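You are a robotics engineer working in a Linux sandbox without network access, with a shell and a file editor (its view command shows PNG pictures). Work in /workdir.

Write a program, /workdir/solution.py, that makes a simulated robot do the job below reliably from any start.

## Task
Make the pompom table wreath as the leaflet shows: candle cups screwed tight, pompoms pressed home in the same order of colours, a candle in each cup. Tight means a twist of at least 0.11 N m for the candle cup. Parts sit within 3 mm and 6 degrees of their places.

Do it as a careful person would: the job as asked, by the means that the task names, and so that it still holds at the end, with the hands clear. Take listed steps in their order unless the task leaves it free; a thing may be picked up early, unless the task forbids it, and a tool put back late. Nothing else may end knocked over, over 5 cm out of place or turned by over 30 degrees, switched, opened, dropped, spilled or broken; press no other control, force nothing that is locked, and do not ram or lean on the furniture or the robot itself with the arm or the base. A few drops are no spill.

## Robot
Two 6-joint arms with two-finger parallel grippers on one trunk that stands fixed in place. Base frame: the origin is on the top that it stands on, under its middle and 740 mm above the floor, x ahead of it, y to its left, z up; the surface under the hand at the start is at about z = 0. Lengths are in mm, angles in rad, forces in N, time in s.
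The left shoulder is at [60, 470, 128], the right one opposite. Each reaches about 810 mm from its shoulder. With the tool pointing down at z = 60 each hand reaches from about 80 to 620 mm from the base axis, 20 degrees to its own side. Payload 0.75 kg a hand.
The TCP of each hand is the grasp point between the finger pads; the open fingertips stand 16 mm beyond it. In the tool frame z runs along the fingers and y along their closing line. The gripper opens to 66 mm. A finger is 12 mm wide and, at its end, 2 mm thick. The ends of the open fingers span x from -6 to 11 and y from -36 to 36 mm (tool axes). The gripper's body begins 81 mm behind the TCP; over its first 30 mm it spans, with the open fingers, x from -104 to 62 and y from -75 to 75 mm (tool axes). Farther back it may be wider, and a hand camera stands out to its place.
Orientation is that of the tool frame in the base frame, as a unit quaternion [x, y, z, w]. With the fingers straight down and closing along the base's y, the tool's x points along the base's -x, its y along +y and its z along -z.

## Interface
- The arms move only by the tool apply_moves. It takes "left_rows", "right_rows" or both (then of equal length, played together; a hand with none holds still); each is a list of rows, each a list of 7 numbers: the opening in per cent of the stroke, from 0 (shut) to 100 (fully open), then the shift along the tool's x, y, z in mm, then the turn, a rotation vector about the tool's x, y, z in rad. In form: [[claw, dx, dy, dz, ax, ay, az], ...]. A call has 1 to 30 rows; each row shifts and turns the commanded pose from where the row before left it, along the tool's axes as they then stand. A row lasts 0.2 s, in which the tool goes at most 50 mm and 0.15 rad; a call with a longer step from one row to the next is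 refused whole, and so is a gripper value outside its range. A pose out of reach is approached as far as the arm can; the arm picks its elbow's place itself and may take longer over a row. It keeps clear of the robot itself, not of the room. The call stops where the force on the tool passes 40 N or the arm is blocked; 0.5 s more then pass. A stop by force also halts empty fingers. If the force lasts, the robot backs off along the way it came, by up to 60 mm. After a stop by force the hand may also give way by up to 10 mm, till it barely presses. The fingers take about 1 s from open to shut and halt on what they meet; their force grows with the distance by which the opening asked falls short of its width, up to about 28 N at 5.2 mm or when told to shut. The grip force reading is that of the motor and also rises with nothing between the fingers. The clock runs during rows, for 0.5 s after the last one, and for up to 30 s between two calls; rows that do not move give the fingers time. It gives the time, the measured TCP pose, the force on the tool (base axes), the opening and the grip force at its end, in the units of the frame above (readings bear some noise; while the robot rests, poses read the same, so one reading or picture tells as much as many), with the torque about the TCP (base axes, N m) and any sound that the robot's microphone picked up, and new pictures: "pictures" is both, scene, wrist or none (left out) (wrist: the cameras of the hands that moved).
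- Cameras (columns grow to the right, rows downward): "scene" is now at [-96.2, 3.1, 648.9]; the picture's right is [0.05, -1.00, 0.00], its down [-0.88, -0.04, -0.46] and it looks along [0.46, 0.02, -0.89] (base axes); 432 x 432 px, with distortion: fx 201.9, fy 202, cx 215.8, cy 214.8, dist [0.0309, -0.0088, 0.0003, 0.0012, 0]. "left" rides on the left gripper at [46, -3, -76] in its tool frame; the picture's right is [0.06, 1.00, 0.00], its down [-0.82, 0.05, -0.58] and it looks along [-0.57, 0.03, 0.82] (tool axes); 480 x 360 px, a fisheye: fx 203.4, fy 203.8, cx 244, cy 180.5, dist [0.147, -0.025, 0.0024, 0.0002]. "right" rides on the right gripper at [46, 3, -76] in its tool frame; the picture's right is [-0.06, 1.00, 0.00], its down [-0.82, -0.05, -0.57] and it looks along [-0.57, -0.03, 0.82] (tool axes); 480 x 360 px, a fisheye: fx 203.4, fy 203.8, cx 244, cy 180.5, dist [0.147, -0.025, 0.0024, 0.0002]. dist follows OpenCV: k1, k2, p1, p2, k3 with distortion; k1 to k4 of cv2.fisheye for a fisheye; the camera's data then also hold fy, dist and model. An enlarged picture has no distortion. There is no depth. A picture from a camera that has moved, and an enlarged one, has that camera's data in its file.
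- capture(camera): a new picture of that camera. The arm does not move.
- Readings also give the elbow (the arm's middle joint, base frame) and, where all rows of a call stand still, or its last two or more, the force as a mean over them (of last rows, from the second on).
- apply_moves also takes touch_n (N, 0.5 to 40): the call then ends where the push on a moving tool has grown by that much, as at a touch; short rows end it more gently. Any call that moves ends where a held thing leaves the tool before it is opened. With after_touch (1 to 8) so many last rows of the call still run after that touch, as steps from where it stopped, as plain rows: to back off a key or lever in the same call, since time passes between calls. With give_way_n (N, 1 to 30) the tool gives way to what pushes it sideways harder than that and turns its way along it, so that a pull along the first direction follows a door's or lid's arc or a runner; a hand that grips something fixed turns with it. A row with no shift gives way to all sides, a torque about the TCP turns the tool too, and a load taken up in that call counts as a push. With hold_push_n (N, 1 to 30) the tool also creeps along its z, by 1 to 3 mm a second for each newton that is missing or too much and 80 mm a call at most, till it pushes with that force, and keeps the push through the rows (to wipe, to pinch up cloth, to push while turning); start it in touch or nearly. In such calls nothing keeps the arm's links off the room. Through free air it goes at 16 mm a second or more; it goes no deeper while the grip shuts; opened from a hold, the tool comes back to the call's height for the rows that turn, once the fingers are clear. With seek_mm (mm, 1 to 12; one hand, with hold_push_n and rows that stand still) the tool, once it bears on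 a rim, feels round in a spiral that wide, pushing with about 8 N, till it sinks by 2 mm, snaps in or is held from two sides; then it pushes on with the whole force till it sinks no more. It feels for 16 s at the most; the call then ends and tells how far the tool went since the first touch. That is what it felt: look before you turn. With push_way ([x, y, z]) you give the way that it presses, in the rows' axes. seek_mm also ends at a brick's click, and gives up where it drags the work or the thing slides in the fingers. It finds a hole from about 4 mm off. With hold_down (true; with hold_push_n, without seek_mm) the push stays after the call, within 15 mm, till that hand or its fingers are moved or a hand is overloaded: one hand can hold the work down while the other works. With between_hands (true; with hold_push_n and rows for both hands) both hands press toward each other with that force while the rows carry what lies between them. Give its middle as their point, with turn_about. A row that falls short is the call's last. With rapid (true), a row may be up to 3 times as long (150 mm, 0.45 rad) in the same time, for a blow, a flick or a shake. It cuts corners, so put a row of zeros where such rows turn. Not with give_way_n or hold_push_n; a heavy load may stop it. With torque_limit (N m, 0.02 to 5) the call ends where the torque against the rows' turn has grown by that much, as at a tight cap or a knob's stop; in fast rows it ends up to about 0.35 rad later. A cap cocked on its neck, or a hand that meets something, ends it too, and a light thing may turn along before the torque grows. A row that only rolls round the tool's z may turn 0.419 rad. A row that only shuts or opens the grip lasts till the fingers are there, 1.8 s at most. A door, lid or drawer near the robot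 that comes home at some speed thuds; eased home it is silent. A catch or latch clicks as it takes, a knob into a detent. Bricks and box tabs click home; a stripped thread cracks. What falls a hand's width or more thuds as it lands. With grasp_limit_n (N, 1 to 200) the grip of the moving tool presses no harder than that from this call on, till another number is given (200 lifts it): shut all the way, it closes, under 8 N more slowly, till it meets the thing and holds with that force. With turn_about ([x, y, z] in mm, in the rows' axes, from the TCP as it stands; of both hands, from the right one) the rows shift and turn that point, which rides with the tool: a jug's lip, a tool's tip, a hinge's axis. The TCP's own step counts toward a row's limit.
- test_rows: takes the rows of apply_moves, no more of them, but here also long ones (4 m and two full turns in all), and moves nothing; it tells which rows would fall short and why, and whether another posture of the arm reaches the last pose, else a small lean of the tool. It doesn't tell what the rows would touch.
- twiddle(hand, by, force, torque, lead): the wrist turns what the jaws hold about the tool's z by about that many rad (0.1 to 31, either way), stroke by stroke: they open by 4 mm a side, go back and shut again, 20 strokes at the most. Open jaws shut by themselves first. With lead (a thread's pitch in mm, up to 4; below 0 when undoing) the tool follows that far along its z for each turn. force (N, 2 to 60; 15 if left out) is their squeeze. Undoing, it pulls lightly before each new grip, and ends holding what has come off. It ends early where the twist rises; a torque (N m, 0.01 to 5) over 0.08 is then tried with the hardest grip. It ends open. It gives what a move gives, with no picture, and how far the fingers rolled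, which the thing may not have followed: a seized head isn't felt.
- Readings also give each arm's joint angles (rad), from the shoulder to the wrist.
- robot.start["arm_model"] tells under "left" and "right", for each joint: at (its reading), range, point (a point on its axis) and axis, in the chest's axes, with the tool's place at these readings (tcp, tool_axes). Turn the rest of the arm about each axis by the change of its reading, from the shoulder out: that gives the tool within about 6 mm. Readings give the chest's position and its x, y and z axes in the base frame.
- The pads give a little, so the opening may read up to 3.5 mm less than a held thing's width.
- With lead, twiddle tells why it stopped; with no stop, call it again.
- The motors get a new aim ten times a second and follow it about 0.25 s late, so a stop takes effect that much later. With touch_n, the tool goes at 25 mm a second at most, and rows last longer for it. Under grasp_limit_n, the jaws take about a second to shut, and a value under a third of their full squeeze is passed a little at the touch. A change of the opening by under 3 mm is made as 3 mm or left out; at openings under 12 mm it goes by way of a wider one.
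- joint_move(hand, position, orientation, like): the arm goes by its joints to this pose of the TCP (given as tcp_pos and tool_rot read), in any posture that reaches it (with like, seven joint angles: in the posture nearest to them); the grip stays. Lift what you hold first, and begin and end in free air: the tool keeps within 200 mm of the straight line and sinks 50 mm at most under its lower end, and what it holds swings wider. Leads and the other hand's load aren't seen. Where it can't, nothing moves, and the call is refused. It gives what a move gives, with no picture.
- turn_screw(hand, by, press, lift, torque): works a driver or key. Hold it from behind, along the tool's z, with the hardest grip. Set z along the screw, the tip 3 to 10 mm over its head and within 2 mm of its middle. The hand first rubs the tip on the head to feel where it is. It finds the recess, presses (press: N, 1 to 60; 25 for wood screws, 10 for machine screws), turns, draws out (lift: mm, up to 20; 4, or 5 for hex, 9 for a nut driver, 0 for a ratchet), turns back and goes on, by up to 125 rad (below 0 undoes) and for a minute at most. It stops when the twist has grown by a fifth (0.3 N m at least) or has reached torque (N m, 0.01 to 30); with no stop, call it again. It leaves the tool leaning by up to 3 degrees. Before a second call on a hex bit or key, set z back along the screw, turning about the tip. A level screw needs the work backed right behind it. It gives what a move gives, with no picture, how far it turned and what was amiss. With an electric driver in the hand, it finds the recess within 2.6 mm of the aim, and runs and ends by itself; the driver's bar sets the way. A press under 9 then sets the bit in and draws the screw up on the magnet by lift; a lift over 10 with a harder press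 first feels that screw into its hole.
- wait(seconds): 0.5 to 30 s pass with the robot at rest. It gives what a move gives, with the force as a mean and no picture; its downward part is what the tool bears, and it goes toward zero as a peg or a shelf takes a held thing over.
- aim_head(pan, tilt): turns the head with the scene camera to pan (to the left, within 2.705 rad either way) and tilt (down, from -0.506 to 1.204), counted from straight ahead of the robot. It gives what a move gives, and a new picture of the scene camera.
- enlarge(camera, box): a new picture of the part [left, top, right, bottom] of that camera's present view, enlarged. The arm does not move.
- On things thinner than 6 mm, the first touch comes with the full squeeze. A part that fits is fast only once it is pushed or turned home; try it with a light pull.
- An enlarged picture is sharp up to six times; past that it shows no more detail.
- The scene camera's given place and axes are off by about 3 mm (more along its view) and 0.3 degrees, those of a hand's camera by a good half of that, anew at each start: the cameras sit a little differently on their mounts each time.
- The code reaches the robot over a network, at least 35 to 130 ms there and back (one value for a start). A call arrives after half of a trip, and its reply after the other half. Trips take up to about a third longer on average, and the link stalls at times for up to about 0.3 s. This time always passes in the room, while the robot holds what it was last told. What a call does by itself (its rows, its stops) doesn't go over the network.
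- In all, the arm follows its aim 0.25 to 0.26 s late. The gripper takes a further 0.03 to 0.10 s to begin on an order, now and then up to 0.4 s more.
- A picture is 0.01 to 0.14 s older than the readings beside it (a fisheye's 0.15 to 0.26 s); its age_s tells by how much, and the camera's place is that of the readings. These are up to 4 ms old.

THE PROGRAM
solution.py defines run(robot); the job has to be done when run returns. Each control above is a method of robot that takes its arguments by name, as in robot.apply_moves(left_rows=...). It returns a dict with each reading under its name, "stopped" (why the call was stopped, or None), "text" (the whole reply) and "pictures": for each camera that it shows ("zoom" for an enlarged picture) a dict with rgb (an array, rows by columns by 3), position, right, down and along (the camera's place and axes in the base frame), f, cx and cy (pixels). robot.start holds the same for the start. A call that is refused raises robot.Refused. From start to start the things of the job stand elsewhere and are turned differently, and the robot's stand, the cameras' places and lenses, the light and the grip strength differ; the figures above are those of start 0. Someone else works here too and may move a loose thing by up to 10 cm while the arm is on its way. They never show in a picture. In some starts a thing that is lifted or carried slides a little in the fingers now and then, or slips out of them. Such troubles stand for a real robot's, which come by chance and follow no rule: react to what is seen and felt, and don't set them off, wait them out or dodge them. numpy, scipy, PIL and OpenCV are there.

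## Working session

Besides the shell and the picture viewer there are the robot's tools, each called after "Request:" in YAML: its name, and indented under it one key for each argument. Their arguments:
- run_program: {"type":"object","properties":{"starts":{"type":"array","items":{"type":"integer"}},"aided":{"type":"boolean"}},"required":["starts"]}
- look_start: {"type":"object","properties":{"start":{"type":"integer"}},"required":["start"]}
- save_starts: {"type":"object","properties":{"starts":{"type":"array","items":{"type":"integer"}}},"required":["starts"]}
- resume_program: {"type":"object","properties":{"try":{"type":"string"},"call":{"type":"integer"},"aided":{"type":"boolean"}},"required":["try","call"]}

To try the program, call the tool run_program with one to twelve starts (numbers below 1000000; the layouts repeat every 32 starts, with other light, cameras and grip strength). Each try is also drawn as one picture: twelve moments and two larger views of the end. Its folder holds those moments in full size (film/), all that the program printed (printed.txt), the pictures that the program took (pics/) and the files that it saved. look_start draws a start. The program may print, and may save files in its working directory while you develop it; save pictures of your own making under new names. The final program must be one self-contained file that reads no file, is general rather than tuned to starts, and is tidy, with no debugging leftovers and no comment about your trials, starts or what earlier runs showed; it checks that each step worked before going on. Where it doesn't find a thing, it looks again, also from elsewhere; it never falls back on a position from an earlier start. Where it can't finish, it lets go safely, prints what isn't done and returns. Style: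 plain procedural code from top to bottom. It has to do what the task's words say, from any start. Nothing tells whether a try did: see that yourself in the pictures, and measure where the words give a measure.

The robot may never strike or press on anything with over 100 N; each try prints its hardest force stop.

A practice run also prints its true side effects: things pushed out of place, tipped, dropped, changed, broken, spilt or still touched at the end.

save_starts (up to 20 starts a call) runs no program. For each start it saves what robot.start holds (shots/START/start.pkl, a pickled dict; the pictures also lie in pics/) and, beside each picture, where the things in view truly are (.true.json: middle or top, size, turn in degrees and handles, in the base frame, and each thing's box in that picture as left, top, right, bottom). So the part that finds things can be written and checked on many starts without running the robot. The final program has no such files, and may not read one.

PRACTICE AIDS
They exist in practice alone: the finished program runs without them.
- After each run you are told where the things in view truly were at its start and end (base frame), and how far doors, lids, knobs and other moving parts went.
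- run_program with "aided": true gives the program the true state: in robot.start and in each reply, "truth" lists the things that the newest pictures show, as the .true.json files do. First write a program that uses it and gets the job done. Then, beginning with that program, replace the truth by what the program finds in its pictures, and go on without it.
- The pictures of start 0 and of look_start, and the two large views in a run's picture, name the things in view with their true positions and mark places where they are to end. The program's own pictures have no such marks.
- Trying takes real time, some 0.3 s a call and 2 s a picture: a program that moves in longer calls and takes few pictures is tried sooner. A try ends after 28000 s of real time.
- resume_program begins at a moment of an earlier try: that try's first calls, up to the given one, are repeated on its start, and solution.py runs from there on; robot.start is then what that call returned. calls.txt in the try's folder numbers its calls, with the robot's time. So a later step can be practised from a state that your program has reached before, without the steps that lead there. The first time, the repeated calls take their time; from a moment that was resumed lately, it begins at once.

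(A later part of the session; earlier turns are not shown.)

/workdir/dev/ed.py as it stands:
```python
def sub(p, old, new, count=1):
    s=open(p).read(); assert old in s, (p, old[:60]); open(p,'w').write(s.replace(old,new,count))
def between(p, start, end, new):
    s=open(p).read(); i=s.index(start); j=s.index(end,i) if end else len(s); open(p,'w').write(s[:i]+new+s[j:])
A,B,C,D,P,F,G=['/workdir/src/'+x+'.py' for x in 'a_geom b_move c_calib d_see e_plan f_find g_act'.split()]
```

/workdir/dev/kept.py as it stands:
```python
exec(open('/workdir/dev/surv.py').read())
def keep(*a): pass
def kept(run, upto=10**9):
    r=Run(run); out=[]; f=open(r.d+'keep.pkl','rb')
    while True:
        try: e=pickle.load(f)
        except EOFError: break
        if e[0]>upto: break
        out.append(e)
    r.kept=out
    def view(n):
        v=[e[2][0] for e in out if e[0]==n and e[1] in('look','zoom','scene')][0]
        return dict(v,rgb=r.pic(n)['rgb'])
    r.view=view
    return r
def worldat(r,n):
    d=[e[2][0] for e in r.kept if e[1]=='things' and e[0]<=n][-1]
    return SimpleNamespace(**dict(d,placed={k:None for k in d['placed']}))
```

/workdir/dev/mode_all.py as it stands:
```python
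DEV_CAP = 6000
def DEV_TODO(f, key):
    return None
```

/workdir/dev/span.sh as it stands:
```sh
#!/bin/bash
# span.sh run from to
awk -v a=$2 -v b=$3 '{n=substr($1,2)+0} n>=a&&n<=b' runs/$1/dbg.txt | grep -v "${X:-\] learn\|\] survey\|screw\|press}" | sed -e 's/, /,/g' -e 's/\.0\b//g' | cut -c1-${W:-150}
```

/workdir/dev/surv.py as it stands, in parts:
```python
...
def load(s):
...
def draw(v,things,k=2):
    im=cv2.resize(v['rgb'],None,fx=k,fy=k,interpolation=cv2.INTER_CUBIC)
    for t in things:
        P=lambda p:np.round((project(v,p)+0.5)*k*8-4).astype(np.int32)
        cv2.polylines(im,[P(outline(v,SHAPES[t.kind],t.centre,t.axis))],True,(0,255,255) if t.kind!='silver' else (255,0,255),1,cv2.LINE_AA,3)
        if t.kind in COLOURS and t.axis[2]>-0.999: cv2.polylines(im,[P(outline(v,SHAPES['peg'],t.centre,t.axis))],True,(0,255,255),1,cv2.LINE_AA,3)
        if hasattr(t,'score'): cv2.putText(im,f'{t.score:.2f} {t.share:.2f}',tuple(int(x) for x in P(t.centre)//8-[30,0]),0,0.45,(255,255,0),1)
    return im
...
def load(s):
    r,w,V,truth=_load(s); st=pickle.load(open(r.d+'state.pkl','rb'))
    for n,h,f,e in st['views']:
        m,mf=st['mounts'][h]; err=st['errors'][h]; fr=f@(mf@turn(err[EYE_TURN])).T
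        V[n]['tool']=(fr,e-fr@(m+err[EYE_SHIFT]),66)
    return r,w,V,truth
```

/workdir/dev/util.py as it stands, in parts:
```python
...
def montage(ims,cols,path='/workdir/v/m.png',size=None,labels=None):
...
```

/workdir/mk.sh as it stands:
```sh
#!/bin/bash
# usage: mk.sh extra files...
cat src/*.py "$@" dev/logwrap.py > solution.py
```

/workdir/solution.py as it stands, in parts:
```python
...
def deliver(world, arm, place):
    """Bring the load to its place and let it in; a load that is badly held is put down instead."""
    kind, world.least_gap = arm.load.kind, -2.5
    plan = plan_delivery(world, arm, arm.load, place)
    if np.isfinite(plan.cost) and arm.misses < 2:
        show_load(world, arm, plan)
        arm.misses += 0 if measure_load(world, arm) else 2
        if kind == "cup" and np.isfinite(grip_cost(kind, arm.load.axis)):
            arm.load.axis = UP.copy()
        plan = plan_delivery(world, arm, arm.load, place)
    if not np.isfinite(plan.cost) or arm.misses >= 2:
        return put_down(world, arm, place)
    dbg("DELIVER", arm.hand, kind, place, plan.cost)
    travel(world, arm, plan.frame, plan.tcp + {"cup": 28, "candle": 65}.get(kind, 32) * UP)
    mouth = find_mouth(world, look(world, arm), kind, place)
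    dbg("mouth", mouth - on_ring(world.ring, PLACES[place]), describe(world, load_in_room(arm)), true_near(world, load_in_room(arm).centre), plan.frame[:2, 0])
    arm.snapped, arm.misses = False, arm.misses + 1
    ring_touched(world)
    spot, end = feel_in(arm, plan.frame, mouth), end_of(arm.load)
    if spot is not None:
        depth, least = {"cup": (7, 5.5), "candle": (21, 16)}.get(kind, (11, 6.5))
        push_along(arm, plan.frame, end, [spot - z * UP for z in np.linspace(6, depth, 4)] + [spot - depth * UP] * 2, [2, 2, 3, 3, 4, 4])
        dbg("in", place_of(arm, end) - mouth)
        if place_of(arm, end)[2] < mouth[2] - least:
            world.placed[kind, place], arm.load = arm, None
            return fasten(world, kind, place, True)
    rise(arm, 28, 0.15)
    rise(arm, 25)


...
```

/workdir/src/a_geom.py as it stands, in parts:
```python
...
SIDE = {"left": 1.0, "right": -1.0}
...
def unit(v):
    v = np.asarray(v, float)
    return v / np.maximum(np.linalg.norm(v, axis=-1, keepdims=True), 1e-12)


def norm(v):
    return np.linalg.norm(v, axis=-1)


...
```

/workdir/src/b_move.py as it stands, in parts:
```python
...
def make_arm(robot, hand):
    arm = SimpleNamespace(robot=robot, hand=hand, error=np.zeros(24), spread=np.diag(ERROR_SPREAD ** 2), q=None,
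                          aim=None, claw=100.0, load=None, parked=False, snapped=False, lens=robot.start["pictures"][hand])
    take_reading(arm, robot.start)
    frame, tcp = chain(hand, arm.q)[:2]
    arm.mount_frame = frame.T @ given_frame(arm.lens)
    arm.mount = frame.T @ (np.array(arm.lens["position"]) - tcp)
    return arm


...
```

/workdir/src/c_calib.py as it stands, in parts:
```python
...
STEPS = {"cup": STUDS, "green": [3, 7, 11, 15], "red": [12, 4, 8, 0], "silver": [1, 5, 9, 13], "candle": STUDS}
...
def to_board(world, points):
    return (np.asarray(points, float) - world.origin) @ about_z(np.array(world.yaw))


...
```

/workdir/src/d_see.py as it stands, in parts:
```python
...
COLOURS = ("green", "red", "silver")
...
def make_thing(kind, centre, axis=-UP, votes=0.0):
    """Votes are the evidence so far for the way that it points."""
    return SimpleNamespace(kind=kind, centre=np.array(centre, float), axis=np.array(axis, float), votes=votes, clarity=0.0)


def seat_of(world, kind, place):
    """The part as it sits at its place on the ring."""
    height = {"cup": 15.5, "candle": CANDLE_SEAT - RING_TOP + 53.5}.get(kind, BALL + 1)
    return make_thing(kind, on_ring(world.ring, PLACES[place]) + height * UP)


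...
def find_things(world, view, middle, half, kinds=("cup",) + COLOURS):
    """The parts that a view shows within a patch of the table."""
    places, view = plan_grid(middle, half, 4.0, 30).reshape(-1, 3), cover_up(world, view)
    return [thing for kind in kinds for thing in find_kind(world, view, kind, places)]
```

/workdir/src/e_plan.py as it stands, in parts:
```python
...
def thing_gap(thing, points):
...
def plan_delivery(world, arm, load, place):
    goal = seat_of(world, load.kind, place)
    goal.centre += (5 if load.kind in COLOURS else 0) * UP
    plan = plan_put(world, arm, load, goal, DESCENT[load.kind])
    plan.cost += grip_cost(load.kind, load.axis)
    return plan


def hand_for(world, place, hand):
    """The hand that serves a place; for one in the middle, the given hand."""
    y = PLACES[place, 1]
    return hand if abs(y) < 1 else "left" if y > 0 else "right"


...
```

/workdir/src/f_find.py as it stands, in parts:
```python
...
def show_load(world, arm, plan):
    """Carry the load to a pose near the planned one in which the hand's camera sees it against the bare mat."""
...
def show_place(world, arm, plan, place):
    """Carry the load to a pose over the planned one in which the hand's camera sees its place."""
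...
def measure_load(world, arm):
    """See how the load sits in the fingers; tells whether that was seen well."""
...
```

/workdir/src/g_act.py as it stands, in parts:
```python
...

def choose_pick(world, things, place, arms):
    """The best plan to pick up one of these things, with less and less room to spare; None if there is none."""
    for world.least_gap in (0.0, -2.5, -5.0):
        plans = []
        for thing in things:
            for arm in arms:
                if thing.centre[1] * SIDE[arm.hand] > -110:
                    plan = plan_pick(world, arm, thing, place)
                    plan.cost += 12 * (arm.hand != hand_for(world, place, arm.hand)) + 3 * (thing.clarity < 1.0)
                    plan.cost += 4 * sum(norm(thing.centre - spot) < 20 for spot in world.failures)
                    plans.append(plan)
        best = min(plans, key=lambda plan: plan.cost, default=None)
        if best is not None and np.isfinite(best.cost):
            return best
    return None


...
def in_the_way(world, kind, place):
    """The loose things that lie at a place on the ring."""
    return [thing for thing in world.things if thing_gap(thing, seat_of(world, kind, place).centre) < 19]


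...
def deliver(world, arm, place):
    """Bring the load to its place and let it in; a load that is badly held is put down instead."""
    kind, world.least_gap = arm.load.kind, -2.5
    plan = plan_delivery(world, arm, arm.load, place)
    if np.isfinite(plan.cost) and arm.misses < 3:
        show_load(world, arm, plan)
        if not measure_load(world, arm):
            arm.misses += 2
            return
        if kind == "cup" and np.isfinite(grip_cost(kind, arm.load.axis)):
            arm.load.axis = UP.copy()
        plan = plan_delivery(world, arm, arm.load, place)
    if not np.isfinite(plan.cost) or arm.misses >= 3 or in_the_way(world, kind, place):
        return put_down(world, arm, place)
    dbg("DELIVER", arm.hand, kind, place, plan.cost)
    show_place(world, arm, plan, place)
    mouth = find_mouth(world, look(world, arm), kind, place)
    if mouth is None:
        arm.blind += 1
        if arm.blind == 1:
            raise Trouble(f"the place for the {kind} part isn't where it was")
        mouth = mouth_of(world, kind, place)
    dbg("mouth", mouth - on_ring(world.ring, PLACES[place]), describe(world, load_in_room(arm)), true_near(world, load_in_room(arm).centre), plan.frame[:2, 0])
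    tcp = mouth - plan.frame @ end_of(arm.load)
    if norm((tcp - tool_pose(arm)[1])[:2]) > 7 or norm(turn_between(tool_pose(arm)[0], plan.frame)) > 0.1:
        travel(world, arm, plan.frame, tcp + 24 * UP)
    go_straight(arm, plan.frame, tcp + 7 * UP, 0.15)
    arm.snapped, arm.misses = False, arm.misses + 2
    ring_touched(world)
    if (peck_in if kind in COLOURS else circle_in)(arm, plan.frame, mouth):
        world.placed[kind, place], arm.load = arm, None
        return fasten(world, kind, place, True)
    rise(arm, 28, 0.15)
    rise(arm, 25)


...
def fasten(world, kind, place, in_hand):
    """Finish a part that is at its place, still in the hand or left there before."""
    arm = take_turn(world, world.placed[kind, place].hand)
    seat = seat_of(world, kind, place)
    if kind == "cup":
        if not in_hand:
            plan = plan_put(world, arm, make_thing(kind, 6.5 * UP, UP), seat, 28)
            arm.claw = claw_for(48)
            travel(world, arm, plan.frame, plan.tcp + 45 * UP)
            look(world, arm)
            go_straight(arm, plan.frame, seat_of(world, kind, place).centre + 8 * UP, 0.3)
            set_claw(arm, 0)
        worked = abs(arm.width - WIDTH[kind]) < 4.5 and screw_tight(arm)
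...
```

```bash
cd /workdir && python - <<'E'
exec(open('dev/ed.py').read())
sub(G,'''    if np.isfinite(plan.cost) and arm.misses < 3:
        show_load(world, arm, plan)
        if not measure_load(world, arm):
            arm.misses += 2
            return
''','''    if np.isfinite(plan.cost) and arm.misses < 2:
        show_load(world, arm, plan)
        arm.misses += 0 if measure_load(world, arm) else 2
''')
sub(G,"arm.misses >= 3 or","arm.misses >= 2 or")
sub(G,"arm.snapped, arm.misses = False, arm.misses + 2","arm.snapped, arm.misses = False, arm.misses + 1")
sub(G,'''def choose_pick(''','''def failures_at(world, thing):
    return sum(norm(thing.centre - spot) < 20 for spot in world.failures)


def choose_pick(''')
sub(G,"4 * sum(norm(thing.centre - spot) < 20 for spot in world.failures)","4 * failures_at(world, thing)")
sub(G,'''    return [thing for thing in world.things if thing_gap(thing, seat_of(world, kind, place).centre) < 19]''',
'''    seat = seat_of(world, kind, place)
    return [thing for thing in world.things if thing_gap(thing, seat.centre) < 33 and failures_at(world, thing) < 3]''')
sub(B,'''aim=None, claw=100.0, load=None, parked=False, snapped=False, lens=robot.start["pictures"][hand])''',
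'''aim=None, claw=100.0, load=None, misses=0, blind=0, parked=False, snapped=False,
                          lens=robot.start["pictures"][hand])''')
E
cat > t10.py <<'E'
exec(open('/workdir/dev/kept.py').read())
import time
r=kept('016_start16'); w=worldat(r,513); w.failures=[]; w.least_gap=0
def mkarm(h):
    a=make_arm(SimpleNamespace(start=dict(r.by[0][3],pictures={c:r.pic(0,c) for c in ('left','right')})),h); a.parked=True; return a
w.arms={h:mkarm(h) for h in SIDE}
t=min(w.things,key=lambda t:norm(to_board(w,t.centre)[:2]-[-147,398]))
print([ (x.kind,to_board(w,x.centre).round().tolist()) for x in w.things if norm(x.centre-t.centre)<130])
for d in ([0,0,0],[.5,.5,0],[-.5,-.5,0],[1,-1,0]):
    t0=time.time(); c=t.centre.copy(); t.centre=c+d
    p=choose_pick(w,[t],3,w.arms.values()); t.centre=c
    print(p and (round(p.cost,1),p.direct,p.load.axis.round(2),w.least_gap), round(time.time()-t0,1))
# sight poses on a nearly full ring
travel=lambda *a:None
def dbg(*a): print(' ',a[1].tolist(),round(a[2],2),round(a[3],1),end='')
w.things=[]; w.placed={}
for kind,places in STEPS.items():
    for place in places:
        if kind!='cup':
            h=hand_for(w,place,'left'); a=w.arms[h]; a.width=41
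            a.load=make_thing(kind,[2.5,0,3] if kind in COLOURS else [2,0,3]+6.5*np.array([.34,0,.94]),[.53,0,.848] if kind in COLOURS else [.34,0,.94]); w.least_gap=-2.5
            p=plan_delivery(w,a,a.load,place); t0=time.time(); print(kind,place,round(p.cost,1),end=''); show_place(w,a,p,place); print(' ',round(time.time()-t0,1))
        w.placed[kind,place]=None
E
python t10.py 2>&1 | cut -c1-170 | tail -24
```

```text
[('candle', [-90.0, 365.0, 62.0]), ('green', [-148.0, 398.0, 30.0]), ('red', [-84.0, 419.0, 30.0])]
(np.float64(9.1), False, array([ 0.99,  0.  , -0.1 ]), 0.0) 0.6
(np.float64(9.3), False, array([ 0.99,  0.  , -0.1 ]), 0.0) 0.6
(np.float64(9.1), False, array([ 0.99,  0.  , -0.1 ]), 0.0) 0.6
(np.float64(9.5), False, array([0.92, 0.39, 0.03]), 0.0) 0.5
green 3 0.1  [0.0, 0.0, 0.0, 0.0] 1.0 0.0  0.2
green 7 0.1  [0.0, 0.0, 0.0, 0.0] 1.0 0.1  0.1
green 11 0.2  [0.0, 0.0, 0.0, 0.0] 1.0 0.1  0.1
green 15 0.0  [0.0, 0.0, 20.0, 0.0] 1.0 0.4  0.1
red 12 0.1  [0.0, 0.0, 20.0, 0.17] 1.0 0.5  0.2
red 4 0.1  [0.0, 0.0, 0.0, 0.0] 1.0 0.0  0.2
red 8 0.1  [0.0, 0.0, 20.0, 0.17] 1.0 0.5  0.2
red 0 0.0  [0.0, 0.0, 0.0, 0.0] 1.0 0.0  0.2
silver 1 0.0  [0.0, 0.0, 20.0, 0.0] 1.0 0.4  0.2
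silver 5 0.2  [0.0, 0.0, 0.0, 0.0] 1.0 0.1  0.2
silver 9 0.1  [0.0, 0.0, 0.0, 0.0] 1.0 0.0  0.2
silver 13 0.1  [0.0, 0.0, 20.0, 0.17] 1.0 0.5  0.2
candle 2 0.0  [0.0, 0.0, 20.0, 0.0] 1.0 0.4  0.2
candle 6 0.0  [0.0, 0.0, 20.0, 0.0] 1.0 0.4  0.2
candle 10 0.0  [0.0, 0.0, 20.0, 0.0] 1.0 0.4  0.2
candle 14 0.0  [-20.0, 0.0, 0.0, 0.0] 1.0 0.5  0.2
```

```bash
cd /workdir && X='survey\|screw\|learn\|feel' W=110 dev/span.sh 016_start16 513 517; cat > t8.py <<'E'
exec(open('/workdir/t10.py').read().split('for d in')[0])
v=r.view(516)
seen=find_things(w,v,t.centre,(130,130))
print([(x.kind,to_board(w,x.centre).round().tolist(),round(x.clarity,1)) for x in seen])
montage([draw(v,seen,1),r.view(517)['rgb']],2)
for az in range(-180,180,30):
    t.axis=np.array([np.cos(np.radians(az)),np.sin(np.radians(az)),-0.4]); t.axis=unit(t.axis)
    p=choose_pick(w,[t],3,w.arms.values()); print(az,p and (round(float(p.cost)),w.least_gap),end='; ')
E
python t8.py | cut -c1-400
```

```text
[513] ring match 10.981 [383.7,22.26,0.02] [382.35,22,0.02]
[513] PICK left gre(-147.6,398,30.1 T96/123 c2) 38.112 False 96 0
[517] refine 0.88 gre(-147.2,397.1,30.3 T93/120 c2) TRUE(-152,405,31 T90/118)
[517] TROUBLE the green part can't be gripped where it lies
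[('candle', [-90.0, 365.0, 62.0]), ('green', [-148.0, 398.0, 30.0]), ('red', [-84.0, 419.0, 30.0])]
[('green', [-148.0, 397.0, 30.0], np.float64(1.9)), ('red', [-84.0, 419.0, 30.0], np.float64(2.0))]
-180 (7, 0.0); -150 (8, 0.0); -120 (3, -2.5); -90 (9, 0.0); -60 (9, 0.0); -30 (8, 0.0); 0 (9, 0.0); 30 (10, 0.0); 60 (10, 0.0); 90 (8, 0.0); 120 (7, 0.0); 150 (8, 0.0); 
```

View /workdir/v/m.png

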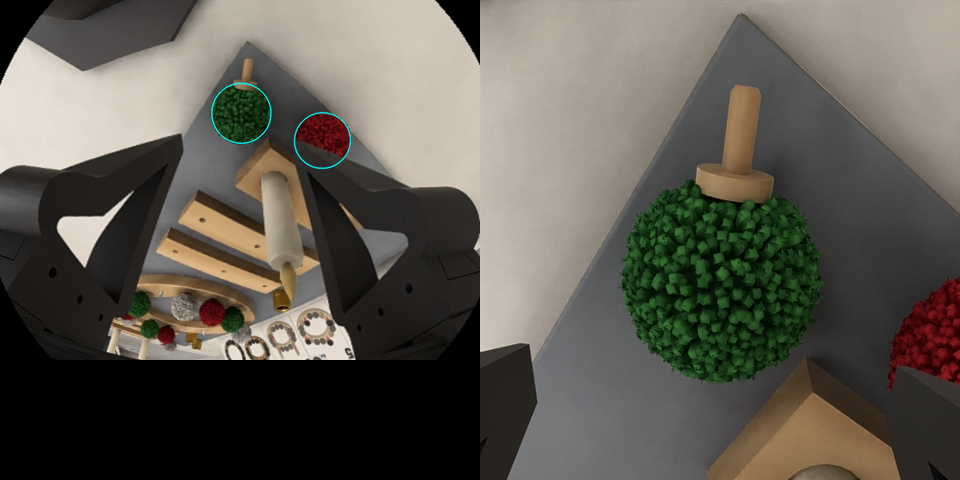

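```bash
cd /workdir && sed -i 's/DEV_CAP = 6000/DEV_CAP = 4500/' dev/mode_all.py && ./mk.sh dev/mode_all.py && python -c "
import ast,builtins
t=ast.parse(open('solution.py').read())
d={n.id for n in ast.walk(t) if isinstance(n,ast.Name) and not isinstance(n.ctx,ast.Load)}|{n.name for n in ast.walk(t) if isinstance(n,(ast.FunctionDef,ast.ClassDef,ast.ExceptHandler))}|{a.arg for a in ast.walk(t) if isinstance(a,ast.arg)}|{(a.asname or a.name) for a in ast.walk(t) if isinstance(a,ast.alias)}|set(dir(builtins))
print({n.id for n in ast.walk(t) if isinstance(n,ast.Name)}-d)
"
```

```text
set()
```

Request:
run_program:
  starts: [0,27,17,3,12,13,5,11,16,18,19,21]
  aided: true

```text
start 0: the program ran to its end; ended at 1849 s after 1389 calls; force stops 0; side effects: none; picture: runs/017_start0/film.png
truly, at the start (base frame, mm): battery candle middle [294.0, 385.0, 72.0], turned -90.0 degrees; battery candle middle [394.0, 385.0, 72.0], turned -90.0 degrees; battery candle middle [294.0, -345.0, 72.0], turned -90.0 degrees; battery candle middle [394.0, -345.0, 72.0], turned -90.0 degrees; candle cup middle [373.0, 494.0, 16.0], turned -5.0 degrees; candle cup middle [504.0, 225.0, 25.0], turned -90.0 degrees; candle cup middle [506.0, -170.0, 25.0], turned 99.0 degrees; candle cup middle [529.0, -314.0, 25.0], turned 125.0 degrees; wreath pompom middle [511.0, 353.0, 30.0], turned 43.0 degrees; wreath pompom middle [339.0, -399.0, 30.0], turned 43.0 degrees; wreath pompom middle [269.0, 225.0, 42.0], turned -90.0 degrees; wreath pompom middle [344.0, -185.0, 42.0], turned -90.0 degrees; wreath pompom middle [419.0, 225.0, 42.0], turned -90.0 degrees; wreath pompom middle [466.0, -306.0, 30.0], turned -132.0 degrees; wreath pompom middle [479.0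, 426.0, 30.0], turned -120.0 degrees; wreath pompom middle [269.0, -185.0, 42.0], turned -90.0 degrees
truly, at the end (base frame, mm): battery candle middle [465.0, 101.0, 105.0], turned -60.0 degrees; battery candle middle [122.0, 248.0, 63.0], turned -160.0 degrees; battery candle middle [298.0, 102.0, 105.0], turned -9.0 degrees; battery candle middle [297.0, -65.0, 105.0], turned -54.0 degrees; candle cup middle [298.0, 102.0, 47.0], turned 179.0 degrees; candle cup middle [465.0, 101.0, 47.0], turned -96.0 degrees; candle cup middle [464.0, -66.0, 47.0], turned 98.0 degrees; candle cup middle [297.0, -65.0, 47.0], turned 25.0 degrees; wreath pompom middle [272.0, 64.0, 46.0], turned 30.0 degrees; wreath pompom middle [490.0, -28.0, 46.0], turned -130.0 degrees; wreath pompom middle [427.0, 127.0, 46.0], turned -103.0 degrees; wreath pompom middle [335.0, -91.0, 46.0], turned -99.0 degrees; wreath pompom middle [382.0, 136.0, 46.0], turned -18.0 degrees; wreath pompom middle [499.0, 17.0, 46.0], turned -161.0 degrees; wreath pompom middle [263.0, 19.0, 46.0], turned 39.0 degrees; wreath pompom middle [380.0, -100.0, 46.0], turned -106.0 degrees
The wreath is done.
19

start 27: the program ran to its end; ended at 2208 s after 1663 calls; force stops 1, the hardest at 44 N; side effects: none; picture: runs/017_start27/film.png
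truly, at the start (base frame, mm): battery candle middle [294.0, 385.0, 72.0], turned -90.0 degrees; battery candle middle [394.0, 385.0, 72.0], turned -90.0 degrees; battery candle middle [294.0, -345.0, 72.0], turned -90.0 degrees; battery candle middle [394.0, -345.0, 72.0], turned -90.0 degrees; candle cup middle [364.0, 444.0, 25.0], turned -164.0 degrees; candle cup middle [504.0, 225.0, 25.0], turned -90.0 degrees; candle cup middle [504.0, -185.0, 25.0], turned -90.0 degrees; candle cup middle [603.0, -234.0, 16.0], turned 90.0 degrees; wreath pompom middle [271.0, 332.0, 35.0], turned 85.0 degrees; wreath pompom middle [423.0, -401.0, 31.0], turned 95.0 degrees; wreath pompom middle [263.0, 186.0, 30.0], turned -28.0 degrees; wreath pompom middle [344.0, -185.0, 42.0], turned -90.0 degrees; wreath pompom middle [419.0, 225.0, 42.0], turned -90.0 degrees; wreath pompom middle [272.0, -519.0, 18.0], turned 121.0 degrees; wreath pompom middle [551.0, 293.0, 31.0], turned 14.0 degrees; wreath pompom middle [269.0, -185.0, 42.0], turned -90.0 degrees
truly, at the end (base frame, mm): battery candle middle [466.0, 101.0, 105.0], turned -127.0 degrees; battery candle middle [299.0, 102.0, 105.0], turned -137.0 degrees; battery candle middle [33.0, -271.0, 11.0], turned -38.0 degrees; battery candle middle [122.0, -253.0, 63.0], turned -29.0 degrees; candle cup middle [298.0, 102.0, 47.0], turned 104.0 degrees; candle cup middle [465.0, 101.0, 47.0], turned -90.0 degrees; candle cup middle [297.0, -65.0, 47.0], turned -67.0 degrees; candle cup middle [464.0, -66.0, 47.0], turned 69.0 degrees; wreath pompom middle [273.0, 64.0, 46.0], turned 50.0 degrees; wreath pompom middle [490.0, -28.0, 46.0], turned -102.0 degrees; wreath pompom middle [427.0, 127.0, 46.0], turned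 164.0 degrees; wreath pompom middle [335.0, -91.0, 46.0], turned -71.0 degrees; wreath pompom middle [382.0, 136.0, 46.0], turned -19.0 degrees; wreath pompom middle [263.0, 19.0, 46.0], turned 132.0 degrees; wreath pompom middle [499.0, 17.0, 46.0], turned 0.0 degrees; wreath pompom middle [381.0, -100.0, 46.0], turned 175.0 degrees
The wreath is done.
18

start 17: the program ran to its end; ended at 1413 s after 866 calls; force stops 0; side effects: none; picture: runs/017_start17/film.png
truly, at the start (base frame, mm): battery candle middle [294.0, 385.0, 72.0], turned -90.0 degrees; battery candle middle [394.0, 385.0, 72.0], turned -90.0 degrees; battery candle middle [294.0, -345.0, 72.0], turned -90.0 degrees; battery candle middle [394.0, -345.0, 72.0], turned -90.0 degrees; candle cup middle [495.0, 334.0, 25.0], turned -103.0 degrees; candle cup middle [492.0, 237.0, 25.0], turned 42.0 degrees; candle cup middle [504.0, -185.0, 25.0], turned -90.0 degrees; candle cup middle [583.0, -314.0, 20.0], turned 173.0 degrees; wreath pompom middle [527.0, 365.0, 31.0], turned -85.0 degrees; wreath pompom middle [319.0, -298.0, 35.0], turned 81.0 degrees; wreath pompom middle [159.0, 171.0, 22.0], turned 173.0 degrees; wreath pompom middle [344.0, -185.0, 42.0], turned -90.0 degrees; wreath pompom middle [419.0, 225.0, 42.0], turned -90.0 degrees; wreath pompom middle [504.0, -279.0, 31.0], turned -14.0 degrees; wreath pompom middle [446.0, 439.0, 31.0], turned 122.0 degrees; wreath pompom middle [269.0, -185.0, 42.0], turned -90.0 degrees
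truly, at the end (base frame, mm): battery candle middle [459.0, 102.0, 105.0], turned -53.0 degrees; battery candle middle [292.0, 99.0, 105.0], turned -136.0 degrees; battery candle middle [295.0, -68.0, 105.0], turned -60.0 degrees; battery candle middle [462.0, -65.0, 105.0], turned -81.0 degrees; candle cup middle [293.0, 99.0, 47.0], turned -143.0 degrees; candle cup middle [459.0, 102.0, 47.0], turned 39.0 degrees; candle cup middle [295.0, -68.0, 47.0], turned -48.0 degrees; candle cup middle [462.0, -65.0, 47.0], turned -92.0 degrees; wreath pompom middle [268.0, 60.0, 46.0], turned 125.0 degrees; wreath pompom middle [487.0, -26.0, 46.0], turned -79.0 degrees; wreath pompom middle [421.0, 127.0, 46.0], turned 68.0 degrees; wreath pompom middle [334.0, -93.0, 46.0], turned -80.0 degrees; wreath pompom middle [375.0, 135.0, 46.0], turned -11.0 degrees; wreath pompom middle [259.0, 15.0, 46.0], turned -167.0 degrees; wreath pompom middle [495.0, 19.0, 46.0], turned 45.0 degrees; wreath pompom middle [379.0, -101.0, 46.0], turned -102.0 degrees
The wreath is done.
20

start 3: the program ran to its end; ended at 2073 s after 1534 calls; force stops 0; side effects: none; picture: runs/017_start3/film.png
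truly, at the start (base frame, mm): battery candle middle [294.0, 335.0, 72.0], turned -90.0 degrees; battery candle middle [394.0, 335.0, 72.0], turned -90.0 degrees; battery candle middle [294.0, -395.0, 72.0], turned -90.0 degrees; battery candle middle [394.0, -395.0, 72.0], turned -90.0 degrees; candle cup middle [451.0, 328.0, 25.0], turned 106.0 degrees; candle cup middle [514.0, 147.0, 25.0], turned -124.0 degrees; candle cup middle [504.0, -235.0, 25.0], turned -90.0 degrees; candle cup middle [533.0, -330.0, 25.0], turned 142.0 degrees; wreath pompom middle [526.0, 287.0, 31.0], turned -137.0 degrees; wreath pompom middle [262.0, -445.0, 31.0], turned 0.0 degrees; wreath pompom middle [228.0, 153.0, 30.0], turned 19.0 degrees; wreath pompom middle [344.0, -235.0, 42.0], turned -90.0 degrees; wreath pompom middle [419.0, 175.0, 42.0], turned -90.0 degrees; wreath pompom middle [338.0, -348.0, 35.0], turned 166.0 degrees; wreath pompom middle [419.0, 250.0, 42.0], turned -90.0 degrees; wreath pompom middle [233.0, -238.0, 30.0], turned -35.0 degrees
truly, at the end (base frame, mm): battery candle middle [449.0, 64.0, 105.0], turned -120.0 degrees; battery candle middle [283.0, 51.0, 105.0], turned -138.0 degrees; battery candle middle [295.0, -116.0, 105.0], turned -58.0 degrees; battery candle middle [126.0, -242.0, 63.0], turned -22.0 degrees; candle cup middle [283.0, 51.0, 47.0], turned -66.0 degrees; candle cup middle [449.0, 64.0, 47.0], turned -153.0 degrees; candle cup middle [462.0, -103.0, 47.0], turned -60.0 degrees; candle cup middle [295.0, -115.0, 47.0], turned 180.0 degrees; wreath pompom middle [409.0, 86.0, 46.0], turned 130.0 degrees; wreath pompom middle [484.0, -63.0, 46.0], turned -135.0 degrees; wreath pompom middle [260.0, 11.0, 46.0],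 turned 37.0 degrees; wreath pompom middle [336.0, -138.0, 46.0], turned -91.0 degrees; wreath pompom middle [363.0, 92.0, 46.0], turned -17.0 degrees; wreath pompom middle [381.0, -144.0, 46.0], turned -101.0 degrees; wreath pompom middle [255.0, -35.0, 46.0], turned 150.0 degrees; wreath pompom middle [490.0, -17.0, 46.0], turned -119.0 degrees
The wreath is done.
19

start 12: the program ran to its end; ended at 2105 s after 1498 calls; force stops 0; side effects: none; picture: runs/017_start12/film.png
truly, at the start (base frame, mm): battery candle middle [294.0, 435.0, 72.0], turned -90.0 degrees; battery candle middle [394.0, 435.0, 72.0], turned -90.0 degrees; battery candle middle [294.0, -295.0, 72.0], turned -90.0 degrees; battery candle middle [394.0, -295.0, 72.0], turned -90.0 degrees; candle cup middle [364.0, 506.0, 25.0], turned -172.0 degrees; candle cup middle [504.0, 275.0, 25.0], turned -90.0 degrees; candle cup middle [496.0, -120.0, 25.0], turned -180.0 degrees; candle cup middle [516.0, -272.0, 25.0], turned 130.0 degrees; wreath pompom middle [456.0, 434.0, 30.0], turned 102.0 degrees; wreath pompom middle [344.0, -359.0, 30.0], turned -145.0 degrees; wreath pompom middle [228.0, 286.0, 30.0], turned -121.0 degrees; wreath pompom middle [344.0, -135.0, 42.0], turned -90.0 degrees; wreath pompom middle [419.0, 275.0, 42.0], turned -90.0 degrees; wreath pompom middle [456.0, -341.0, 30.0], turned 62.0 degrees; wreath pompom middle [232.0, 415.0, 30.0], turned -62.0 degrees; wreath pompom middle [269.0, -135.0, 42.0], turned -90.0 degrees
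truly, at the end (base frame, mm): battery candle middle [465.0, 122.0, 105.0], turned -69.0 degrees; battery candle middle [301.0, 151.0, 105.0], turned -141.0 degrees; battery candle middle [123.0, -246.0, 63.0], turned 18.0 degrees; battery candle middle [272.0, -14.0, 105.0], turned -46.0 degrees; candle cup middle [301.0, 151.0, 47.0], turned 50.0 degrees; candle cup middle [466.0, 121.0, 47.0], turned -171.0 degrees; candle cup middle [436.0, -43.0, 47.0], turned -164.0 degrees; candle cup middle [272.0, -14.0, 47.0], turned 158.0 degrees; wreath pompom middle [432.0, 153.0, 46.0], turned 160.0 degrees; wreath pompom middle [468.0, -10.0, 46.0], turned -150.0 degrees; wreath pompom middle [269.0, 117.0, 46.0], turned 45.0 degrees; wreath pompom middle [305.0, -46.0, 46.0], turned -97.0 degrees; wreath pompom middle [389.0, 170.0, 46.0], turned -16.0 degrees; wreath pompom middle [253.0, 75.0, 46.0], turned -132.0 degrees; wreath pompom middle [485.0, 33.0, 46.0], turned 72.0 degrees; wreath pompom middle [348.0, -62.0, 46.0], turned -59.0 degrees
The wreath is done.
19

start 13: the program ran to its end; ended at 1885 s after 1361 calls; force stops 0; side effects: none; picture: runs/017_start13/film.png
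truly, at the start (base frame, mm): battery candle middle [294.0, 335.0, 72.0], turned -90.0 degrees; battery candle middle [394.0, 335.0, 72.0], turned -90.0 degrees; battery candle middle [294.0, -395.0, 72.0], turned -90.0 degrees; battery candle middle [394.0, -395.0, 72.0], turned -90.0 degrees; candle cup middle [449.0, 382.0, 25.0], turned -56.0 degrees; candle cup middle [474.0, 167.0, 25.0], turned 82.0 degrees; candle cup middle [479.0, -242.0, 25.0], turned 101.0 degrees; candle cup middle [518.0, -405.0, 25.0], turned 112.0 degrees; wreath pompom middle [221.0, 348.0, 31.0], turned 151.0 degrees; wreath pompom middle [269.0, -310.0, 42.0], turned -90.0 degrees; wreath pompom middle [211.0, 154.0, 31.0], turned -104.0 degrees; wreath pompom middle [344.0, -235.0, 42.0], turned -90.0 degrees; wreath pompom middle [419.0, 175.0, 42.0], turned -90.0 degrees; wreath pompom middle [419.0, -310.0, 42.0], turned -90.0 degrees; wreath pompom middle [450.0, 309.0, 31.0], turned 92.0 degrees; wreath pompom middle [225.0, -229.0, 30.0], turned 9.0 degrees
truly, at the end (base frame, mm): battery candle middle [467.0, 54.0, 105.0], turned -46.0 degrees; battery candle middle [300.0, 54.0, 105.0], turned -128.0 degrees; battery candle middle [125.0, -244.0, 63.0], turned -53.0 degrees; battery candle middle [300.0, -113.0, 105.0], turned -50.0 degrees; candle cup middle [467.0, 54.0, 47.0], turned -154.0 degrees; candle cup middle [300.0, 54.0, 47.0], turned 64.0 degrees; candle cup middle [467.0, -113.0, 47.0], turned 115.0 degrees; candle cup middle [300.0, -113.0, 47.0], turned 132.0 degrees; wreath pompom middle [275.0, 16.0, 46.0], turned -9.0 degrees; wreath pompom middle [493.0, -75.0, 46.0], turned -27.0 degrees; wreath pompom middle [429.0, 80.0, 46.0], turned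 -179.0 degrees; wreath pompom middle [338.0, -138.0, 46.0], turned -89.0 degrees; wreath pompom middle [384.0, 89.0, 46.0], turned -29.0 degrees; wreath pompom middle [384.0, -147.0, 46.0], turned -31.0 degrees; wreath pompom middle [266.0, -29.0, 46.0], turned 112.0 degrees; wreath pompom middle [502.0, -29.0, 46.0], turned -161.0 degrees
The wreath is done.
19

start 5: the program ran to its end; ended at 1533 s after 1051 calls; force stops 0; side effects: none; picture: runs/017_start5/film.png
truly, at the start (base frame, mm): battery candle middle [294.0, 385.0, 72.0], turned -90.0 degrees; battery candle middle [394.0, 385.0, 72.0], turned -90.0 degrees; battery candle middle [294.0, -345.0, 72.0], turned -90.0 degrees; battery candle middle [394.0, -345.0, 72.0], turned -90.0 degrees; candle cup middle [474.0, 438.0, 25.0], turned -1.0 degrees; candle cup middle [483.0, 204.0, 25.0], turned -102.0 degrees; candle cup middle [504.0, -185.0, 25.0], turned -90.0 degrees; candle cup middle [505.0, -370.0, 25.0], turned -23.0 degrees; wreath pompom middle [527.0, 281.0, 31.0], turned -173.0 degrees; wreath pompom middle [261.0, -413.0, 31.0], turned -45.0 degrees; wreath pompom middle [269.0, 225.0, 42.0], turned -90.0 degrees; wreath pompom middle [344.0, -185.0, 42.0], turned -90.0 degrees; wreath pompom middle [419.0, 225.0, 42.0], turned -90.0 degrees; wreath pompom middle [437.0, -488.0, 18.0], turned 147.0 degrees; wreath pompom middle [439.0, 354.0, 30.0], turned 169.0 degrees; wreath pompom middle [269.0, -185.0, 42.0], turned -90.0 degrees
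truly, at the end (base frame, mm): battery candle middle [466.0, 104.0, 105.0], turned -60.0 degrees; battery candle middle [299.0, 104.0, 105.0], turned -135.0 degrees; battery candle middle [294.0, -345.0, 72.0], turned -90.0 degrees; battery candle middle [299.0, -63.0, 105.0], turned -45.0 degrees; candle cup middle [299.0, 104.0, 47.0], turned -65.0 degrees; candle cup middle [466.0, 103.0, 47.0], turned -100.0 degrees; candle cup middle [298.0, -63.0, 47.0], turned -60.0 degrees; candle cup middle [465.0, -63.0, 47.0], turned 1.0 degrees; wreath pompom middle [273.0, 66.0, 46.0], turned 30.0 degrees; wreath pompom middle [491.0, -25.0, 46.0], turned -163.0 degrees; wreath pompom middle [428.0, 129.0, 46.0], turned -67.0 degrees; wreath pompom middle [337.0, -88.0, 46.0], turned -105.0 degrees; wreath pompom middle [383.0, 138.0, 46.0], turned -24.0 degrees; wreath pompom middle [382.0, -98.0, 46.0], turned 39.0 degrees; wreath pompom middle [500.0, 20.0, 46.0], turned 90.0 degrees; wreath pompom middle [264.0, 21.0, 46.0], turned -8.0 degrees
The wreath is done.
19

start 11: the program ran to its end; ended at 1542 s after 985 calls; force stops 0; side effects: none; picture: runs/017_start11/film.png
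truly, at the start (base frame, mm): battery candle middle [294.0, 385.0, 72.0], turned -90.0 degrees; battery candle middle [394.0, 385.0, 72.0], turned -90.0 degrees; battery candle middle [294.0, -345.0, 72.0], turned -90.0 degrees; battery candle middle [394.0, -345.0, 72.0], turned -90.0 degrees; candle cup middle [539.0, 393.0, 25.0], turned 131.0 degrees; candle cup middle [496.0, 234.0, 25.0], turned -135.0 degrees; candle cup middle [504.0, -185.0, 25.0], turned -90.0 degrees; candle cup middle [513.0, -245.0, 25.0], turned -90.0 degrees; wreath pompom middle [236.0, 428.0, 31.0], turned -82.0 degrees; wreath pompom middle [239.0, -408.0, 31.0], turned 154.0 degrees; wreath pompom middle [269.0, 225.0, 42.0], turned -91.0 degrees; wreath pompom middle [344.0, -185.0, 42.0], turned -90.0 degrees; wreath pompom middle [419.0, 225.0, 42.0], turned -90.0 degrees; wreath pompom middle [237.0, -304.0, 31.0], turned 136.0 degrees; wreath pompom middle [399.0, 523.0, 22.0], turned 120.0 degrees; wreath pompom middle [269.0, -185.0, 42.0], turned -90.0 degrees
truly, at the end (base frame, mm): battery candle middle [464.0, 101.0, 105.0], turned -127.0 degrees; battery candle middle [298.0, 103.0, 105.0], turned -135.0 degrees; battery candle middle [296.0, -64.0, 105.0], turned -47.0 degrees; battery candle middle [460.0, -72.0, 115.0], turned -82.0 degrees; candle cup middle [297.0, 103.0, 47.0], turned -112.0 degrees; candle cup middle [464.0, 100.0, 47.0], turned -135.0 degrees; candle cup middle [462.0, -66.0, 47.0], turned -106.0 degrees; candle cup middle [295.0, -64.0, 47.0], turned -150.0 degrees; wreath pompom middle [488.0, -28.0, 46.0], turned 104.0 degrees; wreath pompom middle [333.0, -90.0, 46.0], turned -85.0 degrees; wreath pompom middle [426.0, 127.0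, 46.0], turned -101.0 degrees; wreath pompom middle [271.0, 65.0, 46.0], turned -83.0 degrees; wreath pompom middle [381.0, 136.0, 46.0], turned -115.0 degrees; wreath pompom middle [498.0, 17.0, 46.0], turned -115.0 degrees; wreath pompom middle [262.0, 20.0, 46.0], turned -114.0 degrees; wreath pompom middle [378.0, -100.0, 46.0], turned 173.0 degrees
The wreath is done.
20

start 16: the program ran to its end; ended at 1643 s after 1068 calls; force stops 9, the hardest at 44 N; side effects: none; picture: runs/017_start16/film.png
truly, at the start (base frame, mm): battery candle middle [294.0, 385.0, 72.0], turned -90.0 degrees; battery candle middle [394.0, 385.0, 72.0], turned -90.0 degrees; battery candle middle [294.0, -345.0, 72.0], turned -90.0 degrees; battery candle middle [394.0, -345.0, 72.0], turned -90.0 degrees; candle cup middle [488.0, 339.0, 25.0], turned -12.0 degrees; candle cup middle [485.0, 195.0, 25.0], turned -180.0 degrees; candle cup middle [484.0, -180.0, 25.0], turned 122.0 degrees; candle cup middle [540.0, -256.0, 25.0], turned 61.0 degrees; wreath pompom middle [221.0, 419.0, 30.0], turned 56.0 degrees; wreath pompom middle [269.0, -260.0, 42.0], turned -90.0 degrees; wreath pompom middle [246.0, 212.0, 42.0], turned 120.0 degrees; wreath pompom middle [344.0, -185.0, 42.0], turned -90.0 degrees; wreath pompom middle [419.0, 225.0, 42.0], turned -90.0 degrees; wreath pompom middle [330.0, -401.0, 30.0], turned 80.0 degrees; wreath pompom middle [308.0, 450.0, 30.0], turned -65.0 degrees; wreath pompom middle [214.0, -161.0, 30.0], turned 117.0 degrees
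truly, at the end (base frame, mm): battery candle middle [463.0, 100.0, 105.0], turned -121.0 degrees; battery candle middle [296.0, 100.0, 105.0], turned -136.0 degrees; battery candle middle [463.0, -67.0, 105.0], turned -83.0 degrees; battery candle middle [296.0, -67.0, 105.0], turned -47.0 degrees; candle cup middle [296.0, 100.0, 47.0], turned -55.0 degrees; candle cup middle [463.0, 100.0, 47.0], turned -173.0 degrees; candle cup middle [463.0, -67.0, 47.0], turned 129.0 degrees; candle cup middle [296.0, -67.0, 47.0], turned 98.0 degrees; wreath pompom middle [489.0, -28.0, 46.0], turned -74.0 degrees; wreath pompom middle [335.0, -93.0, 46.0], turned -93.0 degrees; wreath pompom middle [424.0, 126.0, 46.0], turned 114.0 degrees; wreath pompom middle [270.0, 61.0, 46.0], turned -85.0 degrees; wreath pompom middle [379.0, 134.0, 46.0], turned -106.0 degrees; wreath pompom middle [261.0, 16.0, 46.0], turned -95.0 degrees; wreath pompom middle [497.0, 17.0, 46.0], turned 97.0 degrees; wreath pompom middle [380.0, -102.0, 46.0], turned -72.0 degrees
solution.py:450: RuntimeWarning: divide by zero encountered in divide
  weight = np.clip(1 - red[box] / level - 0.08, 0, 0.25) * core
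solution.py:450: RuntimeWarning: invalid value encountered in divide
  weight = np.clip(1 - red[box] / level - 0.08, 0, 0.25) * core
The wreath is done.
20

start 18: the program ran to its end; ended at 1218 s after 757 calls; force stops 0; side effects: none; picture: runs/017_start18/film.png
truly, at the start (base frame, mm): battery candle middle [294.0, 385.0, 72.0], turned -90.0 degrees; battery candle middle [394.0, 385.0, 72.0], turned -90.0 degrees; battery candle middle [294.0, -345.0, 72.0], turned -90.0 degrees; battery candle middle [394.0, -345.0, 72.0], turned -90.0 degrees; candle cup middle [533.0, 298.0, 25.0], turned 93.0 degrees; candle cup middle [482.0, 226.0, 25.0], turned 123.0 degrees; candle cup middle [522.0, -190.0, 25.0], turned 103.0 degrees; candle cup middle [530.0, -367.0, 25.0], turned -126.0 degrees; wreath pompom middle [237.0, 380.0, 30.0], turned -86.0 degrees; wreath pompom middle [428.0, -391.0, 30.0], turned -53.0 degrees; wreath pompom middle [269.0, 225.0, 42.0], turned -90.0 degrees; wreath pompom middle [344.0, -185.0, 42.0], turned -90.0 degrees; wreath pompom middle [419.0, 225.0, 42.0], turned -90.0 degrees; wreath pompom middle [419.0, -260.0, 42.0], turned -90.0 degrees; wreath pompom middle [419.0, 300.0, 42.0], turned -90.0 degrees; wreath pompom middle [269.0, -185.0, 42.0], turned -90.0 degrees
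truly, at the end (base frame, mm): battery candle middle [465.0, 100.0, 105.0], turned -60.0 degrees; battery candle middle [298.0, 103.0, 105.0], turned -138.0 degrees; battery candle middle [295.0, -64.0, 105.0], turned -58.0 degrees; battery candle middle [462.0, -67.0, 105.0], turned -82.0 degrees; candle cup middle [298.0, 103.0, 47.0], turned -146.0 degrees; candle cup middle [465.0, 100.0, 47.0], turned 121.0 degrees; candle cup middle [295.0, -64.0, 47.0], turned 131.0 degrees; candle cup middle [462.0, -67.0, 47.0], turned -104.0 degrees; wreath pompom middle [272.0, 65.0, 46.0], turned 63.0 degrees; wreath pompom middle [488.0, -29.0, 46.0], turned 166.0 degrees; wreath pompom middle [427.0, 126.0, 46.0], turned 5.0 degrees; wreath pompom middle [333.0, -90.0, 46.0], turned -69.0 degrees; wreath pompom middle [382.0, 136.0, 46.0], turned -112.0 degrees; wreath pompom middle [262.0, 20.0, 46.0], turned 73.0 degrees; wreath pompom middle [498.0, 16.0, 46.0], turned 178.0 degrees; wreath pompom middle [378.0, -100.0, 46.0], turned -55.0 degrees
The wreath is done.
20

start 19: the program ran to its end; ended at 2117 s after 1541 calls; force stops 0; side effects: none; picture: runs/017_start19/film.png
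truly, at the start (base frame, mm): battery candle middle [294.0, 385.0, 72.0], turned -90.0 degrees; battery candle middle [394.0, 385.0, 72.0], turned -90.0 degrees; battery candle middle [294.0, -345.0, 72.0], turned -90.0 degrees; battery candle middle [394.0, -345.0, 72.0], turned -90.0 degrees; candle cup middle [463.0, 447.0, 25.0], turned -134.0 degrees; candle cup middle [491.0, 240.0, 25.0], turned -104.0 degrees; candle cup middle [526.0, -158.0, 25.0], turned -91.0 degrees; wreath pompom middle [488.0, 319.0, 30.0], turned -13.0 degrees; wreath pompom middle [269.0, 225.0, 42.0], turned -90.0 degrees; wreath pompom middle [344.0, -185.0, 42.0], turned -90.0 degrees; wreath pompom middle [419.0, 225.0, 42.0], turned -90.0 degrees; wreath pompom middle [276.0, -409.0, 30.0], turned 133.0 degrees; wreath pompom middle [357.0, 487.0, 27.0], turned -161.0 degrees; wreath pompom middle [226.0, -175.0, 30.0], turned 24.0 degrees; wreath pompom middle [238.0, -313.0, 30.0], turned 9.0 degrees; wreath pompom middle [344.0, 225.0, 42.0], turned -90.0 degrees
truly, at the end (base frame, mm): battery candle middle [466.0, 103.0, 105.0], turned -136.0 degrees; battery candle middle [120.0, 251.0, 63.0], turned -148.0 degrees; battery candle middle [299.0, 105.0, 105.0], turned -79.0 degrees; battery candle middle [297.0, -62.0, 105.0], turned -55.0 degrees; candle cup middle [464.0, -64.0, 47.0], turned 144.0 degrees; candle cup middle [466.0, 103.0, 47.0], turned -114.0 degrees; candle cup middle [299.0, 105.0, 47.0], turned -161.0 degrees; candle cup middle [297.0, -62.0, 47.0], turned 2.0 degrees; wreath pompom middle [273.0, 67.0, 46.0], turned -179.0 degrees; wreath pompom middle [490.0, -26.0, 46.0], turned -154.0 degrees; wreath pompom middle [428.0, 129.0, 46.0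], turned -96.0 degrees; wreath pompom middle [335.0, -88.0, 46.0], turned -91.0 degrees; wreath pompom middle [383.0, 138.0, 46.0], turned -106.0 degrees; wreath pompom middle [264.0, 22.0, 46.0], turned -88.0 degrees; wreath pompom middle [500.0, 19.0, 46.0], turned -24.0 degrees; wreath pompom middle [380.0, -98.0, 46.0], turned 44.0 degrees
The wreath is done.
19

start 21: the program ran to its end; ended at 1886 s after 1555 calls; force stops 0; side effects: wreath green0 on the floor; picture: runs/017_start21/film.png
truly, at the start (base frame, mm): battery candle middle [294.0, 385.0, 72.0], turned -90.0 degrees; battery candle middle [394.0, 385.0, 72.0], turned -90.0 degrees; battery candle middle [294.0, -345.0, 72.0], turned -90.0 degrees; battery candle middle [394.0, -345.0, 72.0], turned -90.0 degrees; candle cup middle [486.0, 373.0, 25.0], turned -88.0 degrees; candle cup middle [504.0, 225.0, 25.0], turned -90.0 degrees; candle cup middle [476.0, -194.0, 25.0], turned -25.0 degrees; candle cup middle [500.0, -363.0, 25.0], turned 114.0 degrees; wreath pompom middle [217.0, 282.0, 30.0], turned -152.0 degrees; wreath pompom middle [269.0, -260.0, 42.0], turned -90.0 degrees; wreath pompom middle [269.0, 225.0, 42.0], turned -90.0 degrees; wreath pompom middle [344.0, -185.0, 42.0], turned -90.0 degrees; wreath pompom middle [419.0, 225.0, 42.0], turned -90.0 degrees; wreath pompom middle [409.0, -403.0, 30.0], turned 141.0 degrees; wreath pompom middle [459.0, 434.0, 30.0], turned -140.0 degrees; wreath pompom middle [269.0, -185.0, 42.0], turned -90.0 degrees
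truly, at the end (base frame, mm): battery candle middle [466.0, 104.0, 105.0], turned -125.0 degrees; battery candle middle [299.0, 104.0, 105.0], turned -136.0 degrees; battery candle middle [298.0, -63.0, 105.0], turned -58.0 degrees; battery candle middle [465.0, -63.0, 105.0], turned -40.0 degrees; candle cup middle [466.0, 104.0, 47.0], turned -100.0 degrees; candle cup middle [299.0, 104.0, 47.0], turned -37.0 degrees; candle cup middle [465.0, -63.0, 47.0], turned -7.0 degrees; candle cup middle [298.0, -63.0, 47.0], turned 169.0 degrees; wreath pompom middle [337.0, -89.0, 46.0], turned -103.0 degrees; wreath pompom middle [427.0, 129.0, 46.0], turned -99.0 degrees; wreath pompom middle [273.0, 66.0, 46.0], turned -100.0 degrees; wreath pompom middle [382.0, 138.0, 46.0], turned -107.0 degrees; wreath pompom middle [382.0, -98.0, 46.0], turned 15.0 degrees; wreath pompom middle [500.0, 20.0, 46.0], turned 169.0 degrees; wreath pompom middle [264.0, 20.0, 46.0], turned 15.0 degrees; wreath pompom middle [427.0, -89.0, 46.0], turned 149.0 degrees
The wreath is done.
19
```

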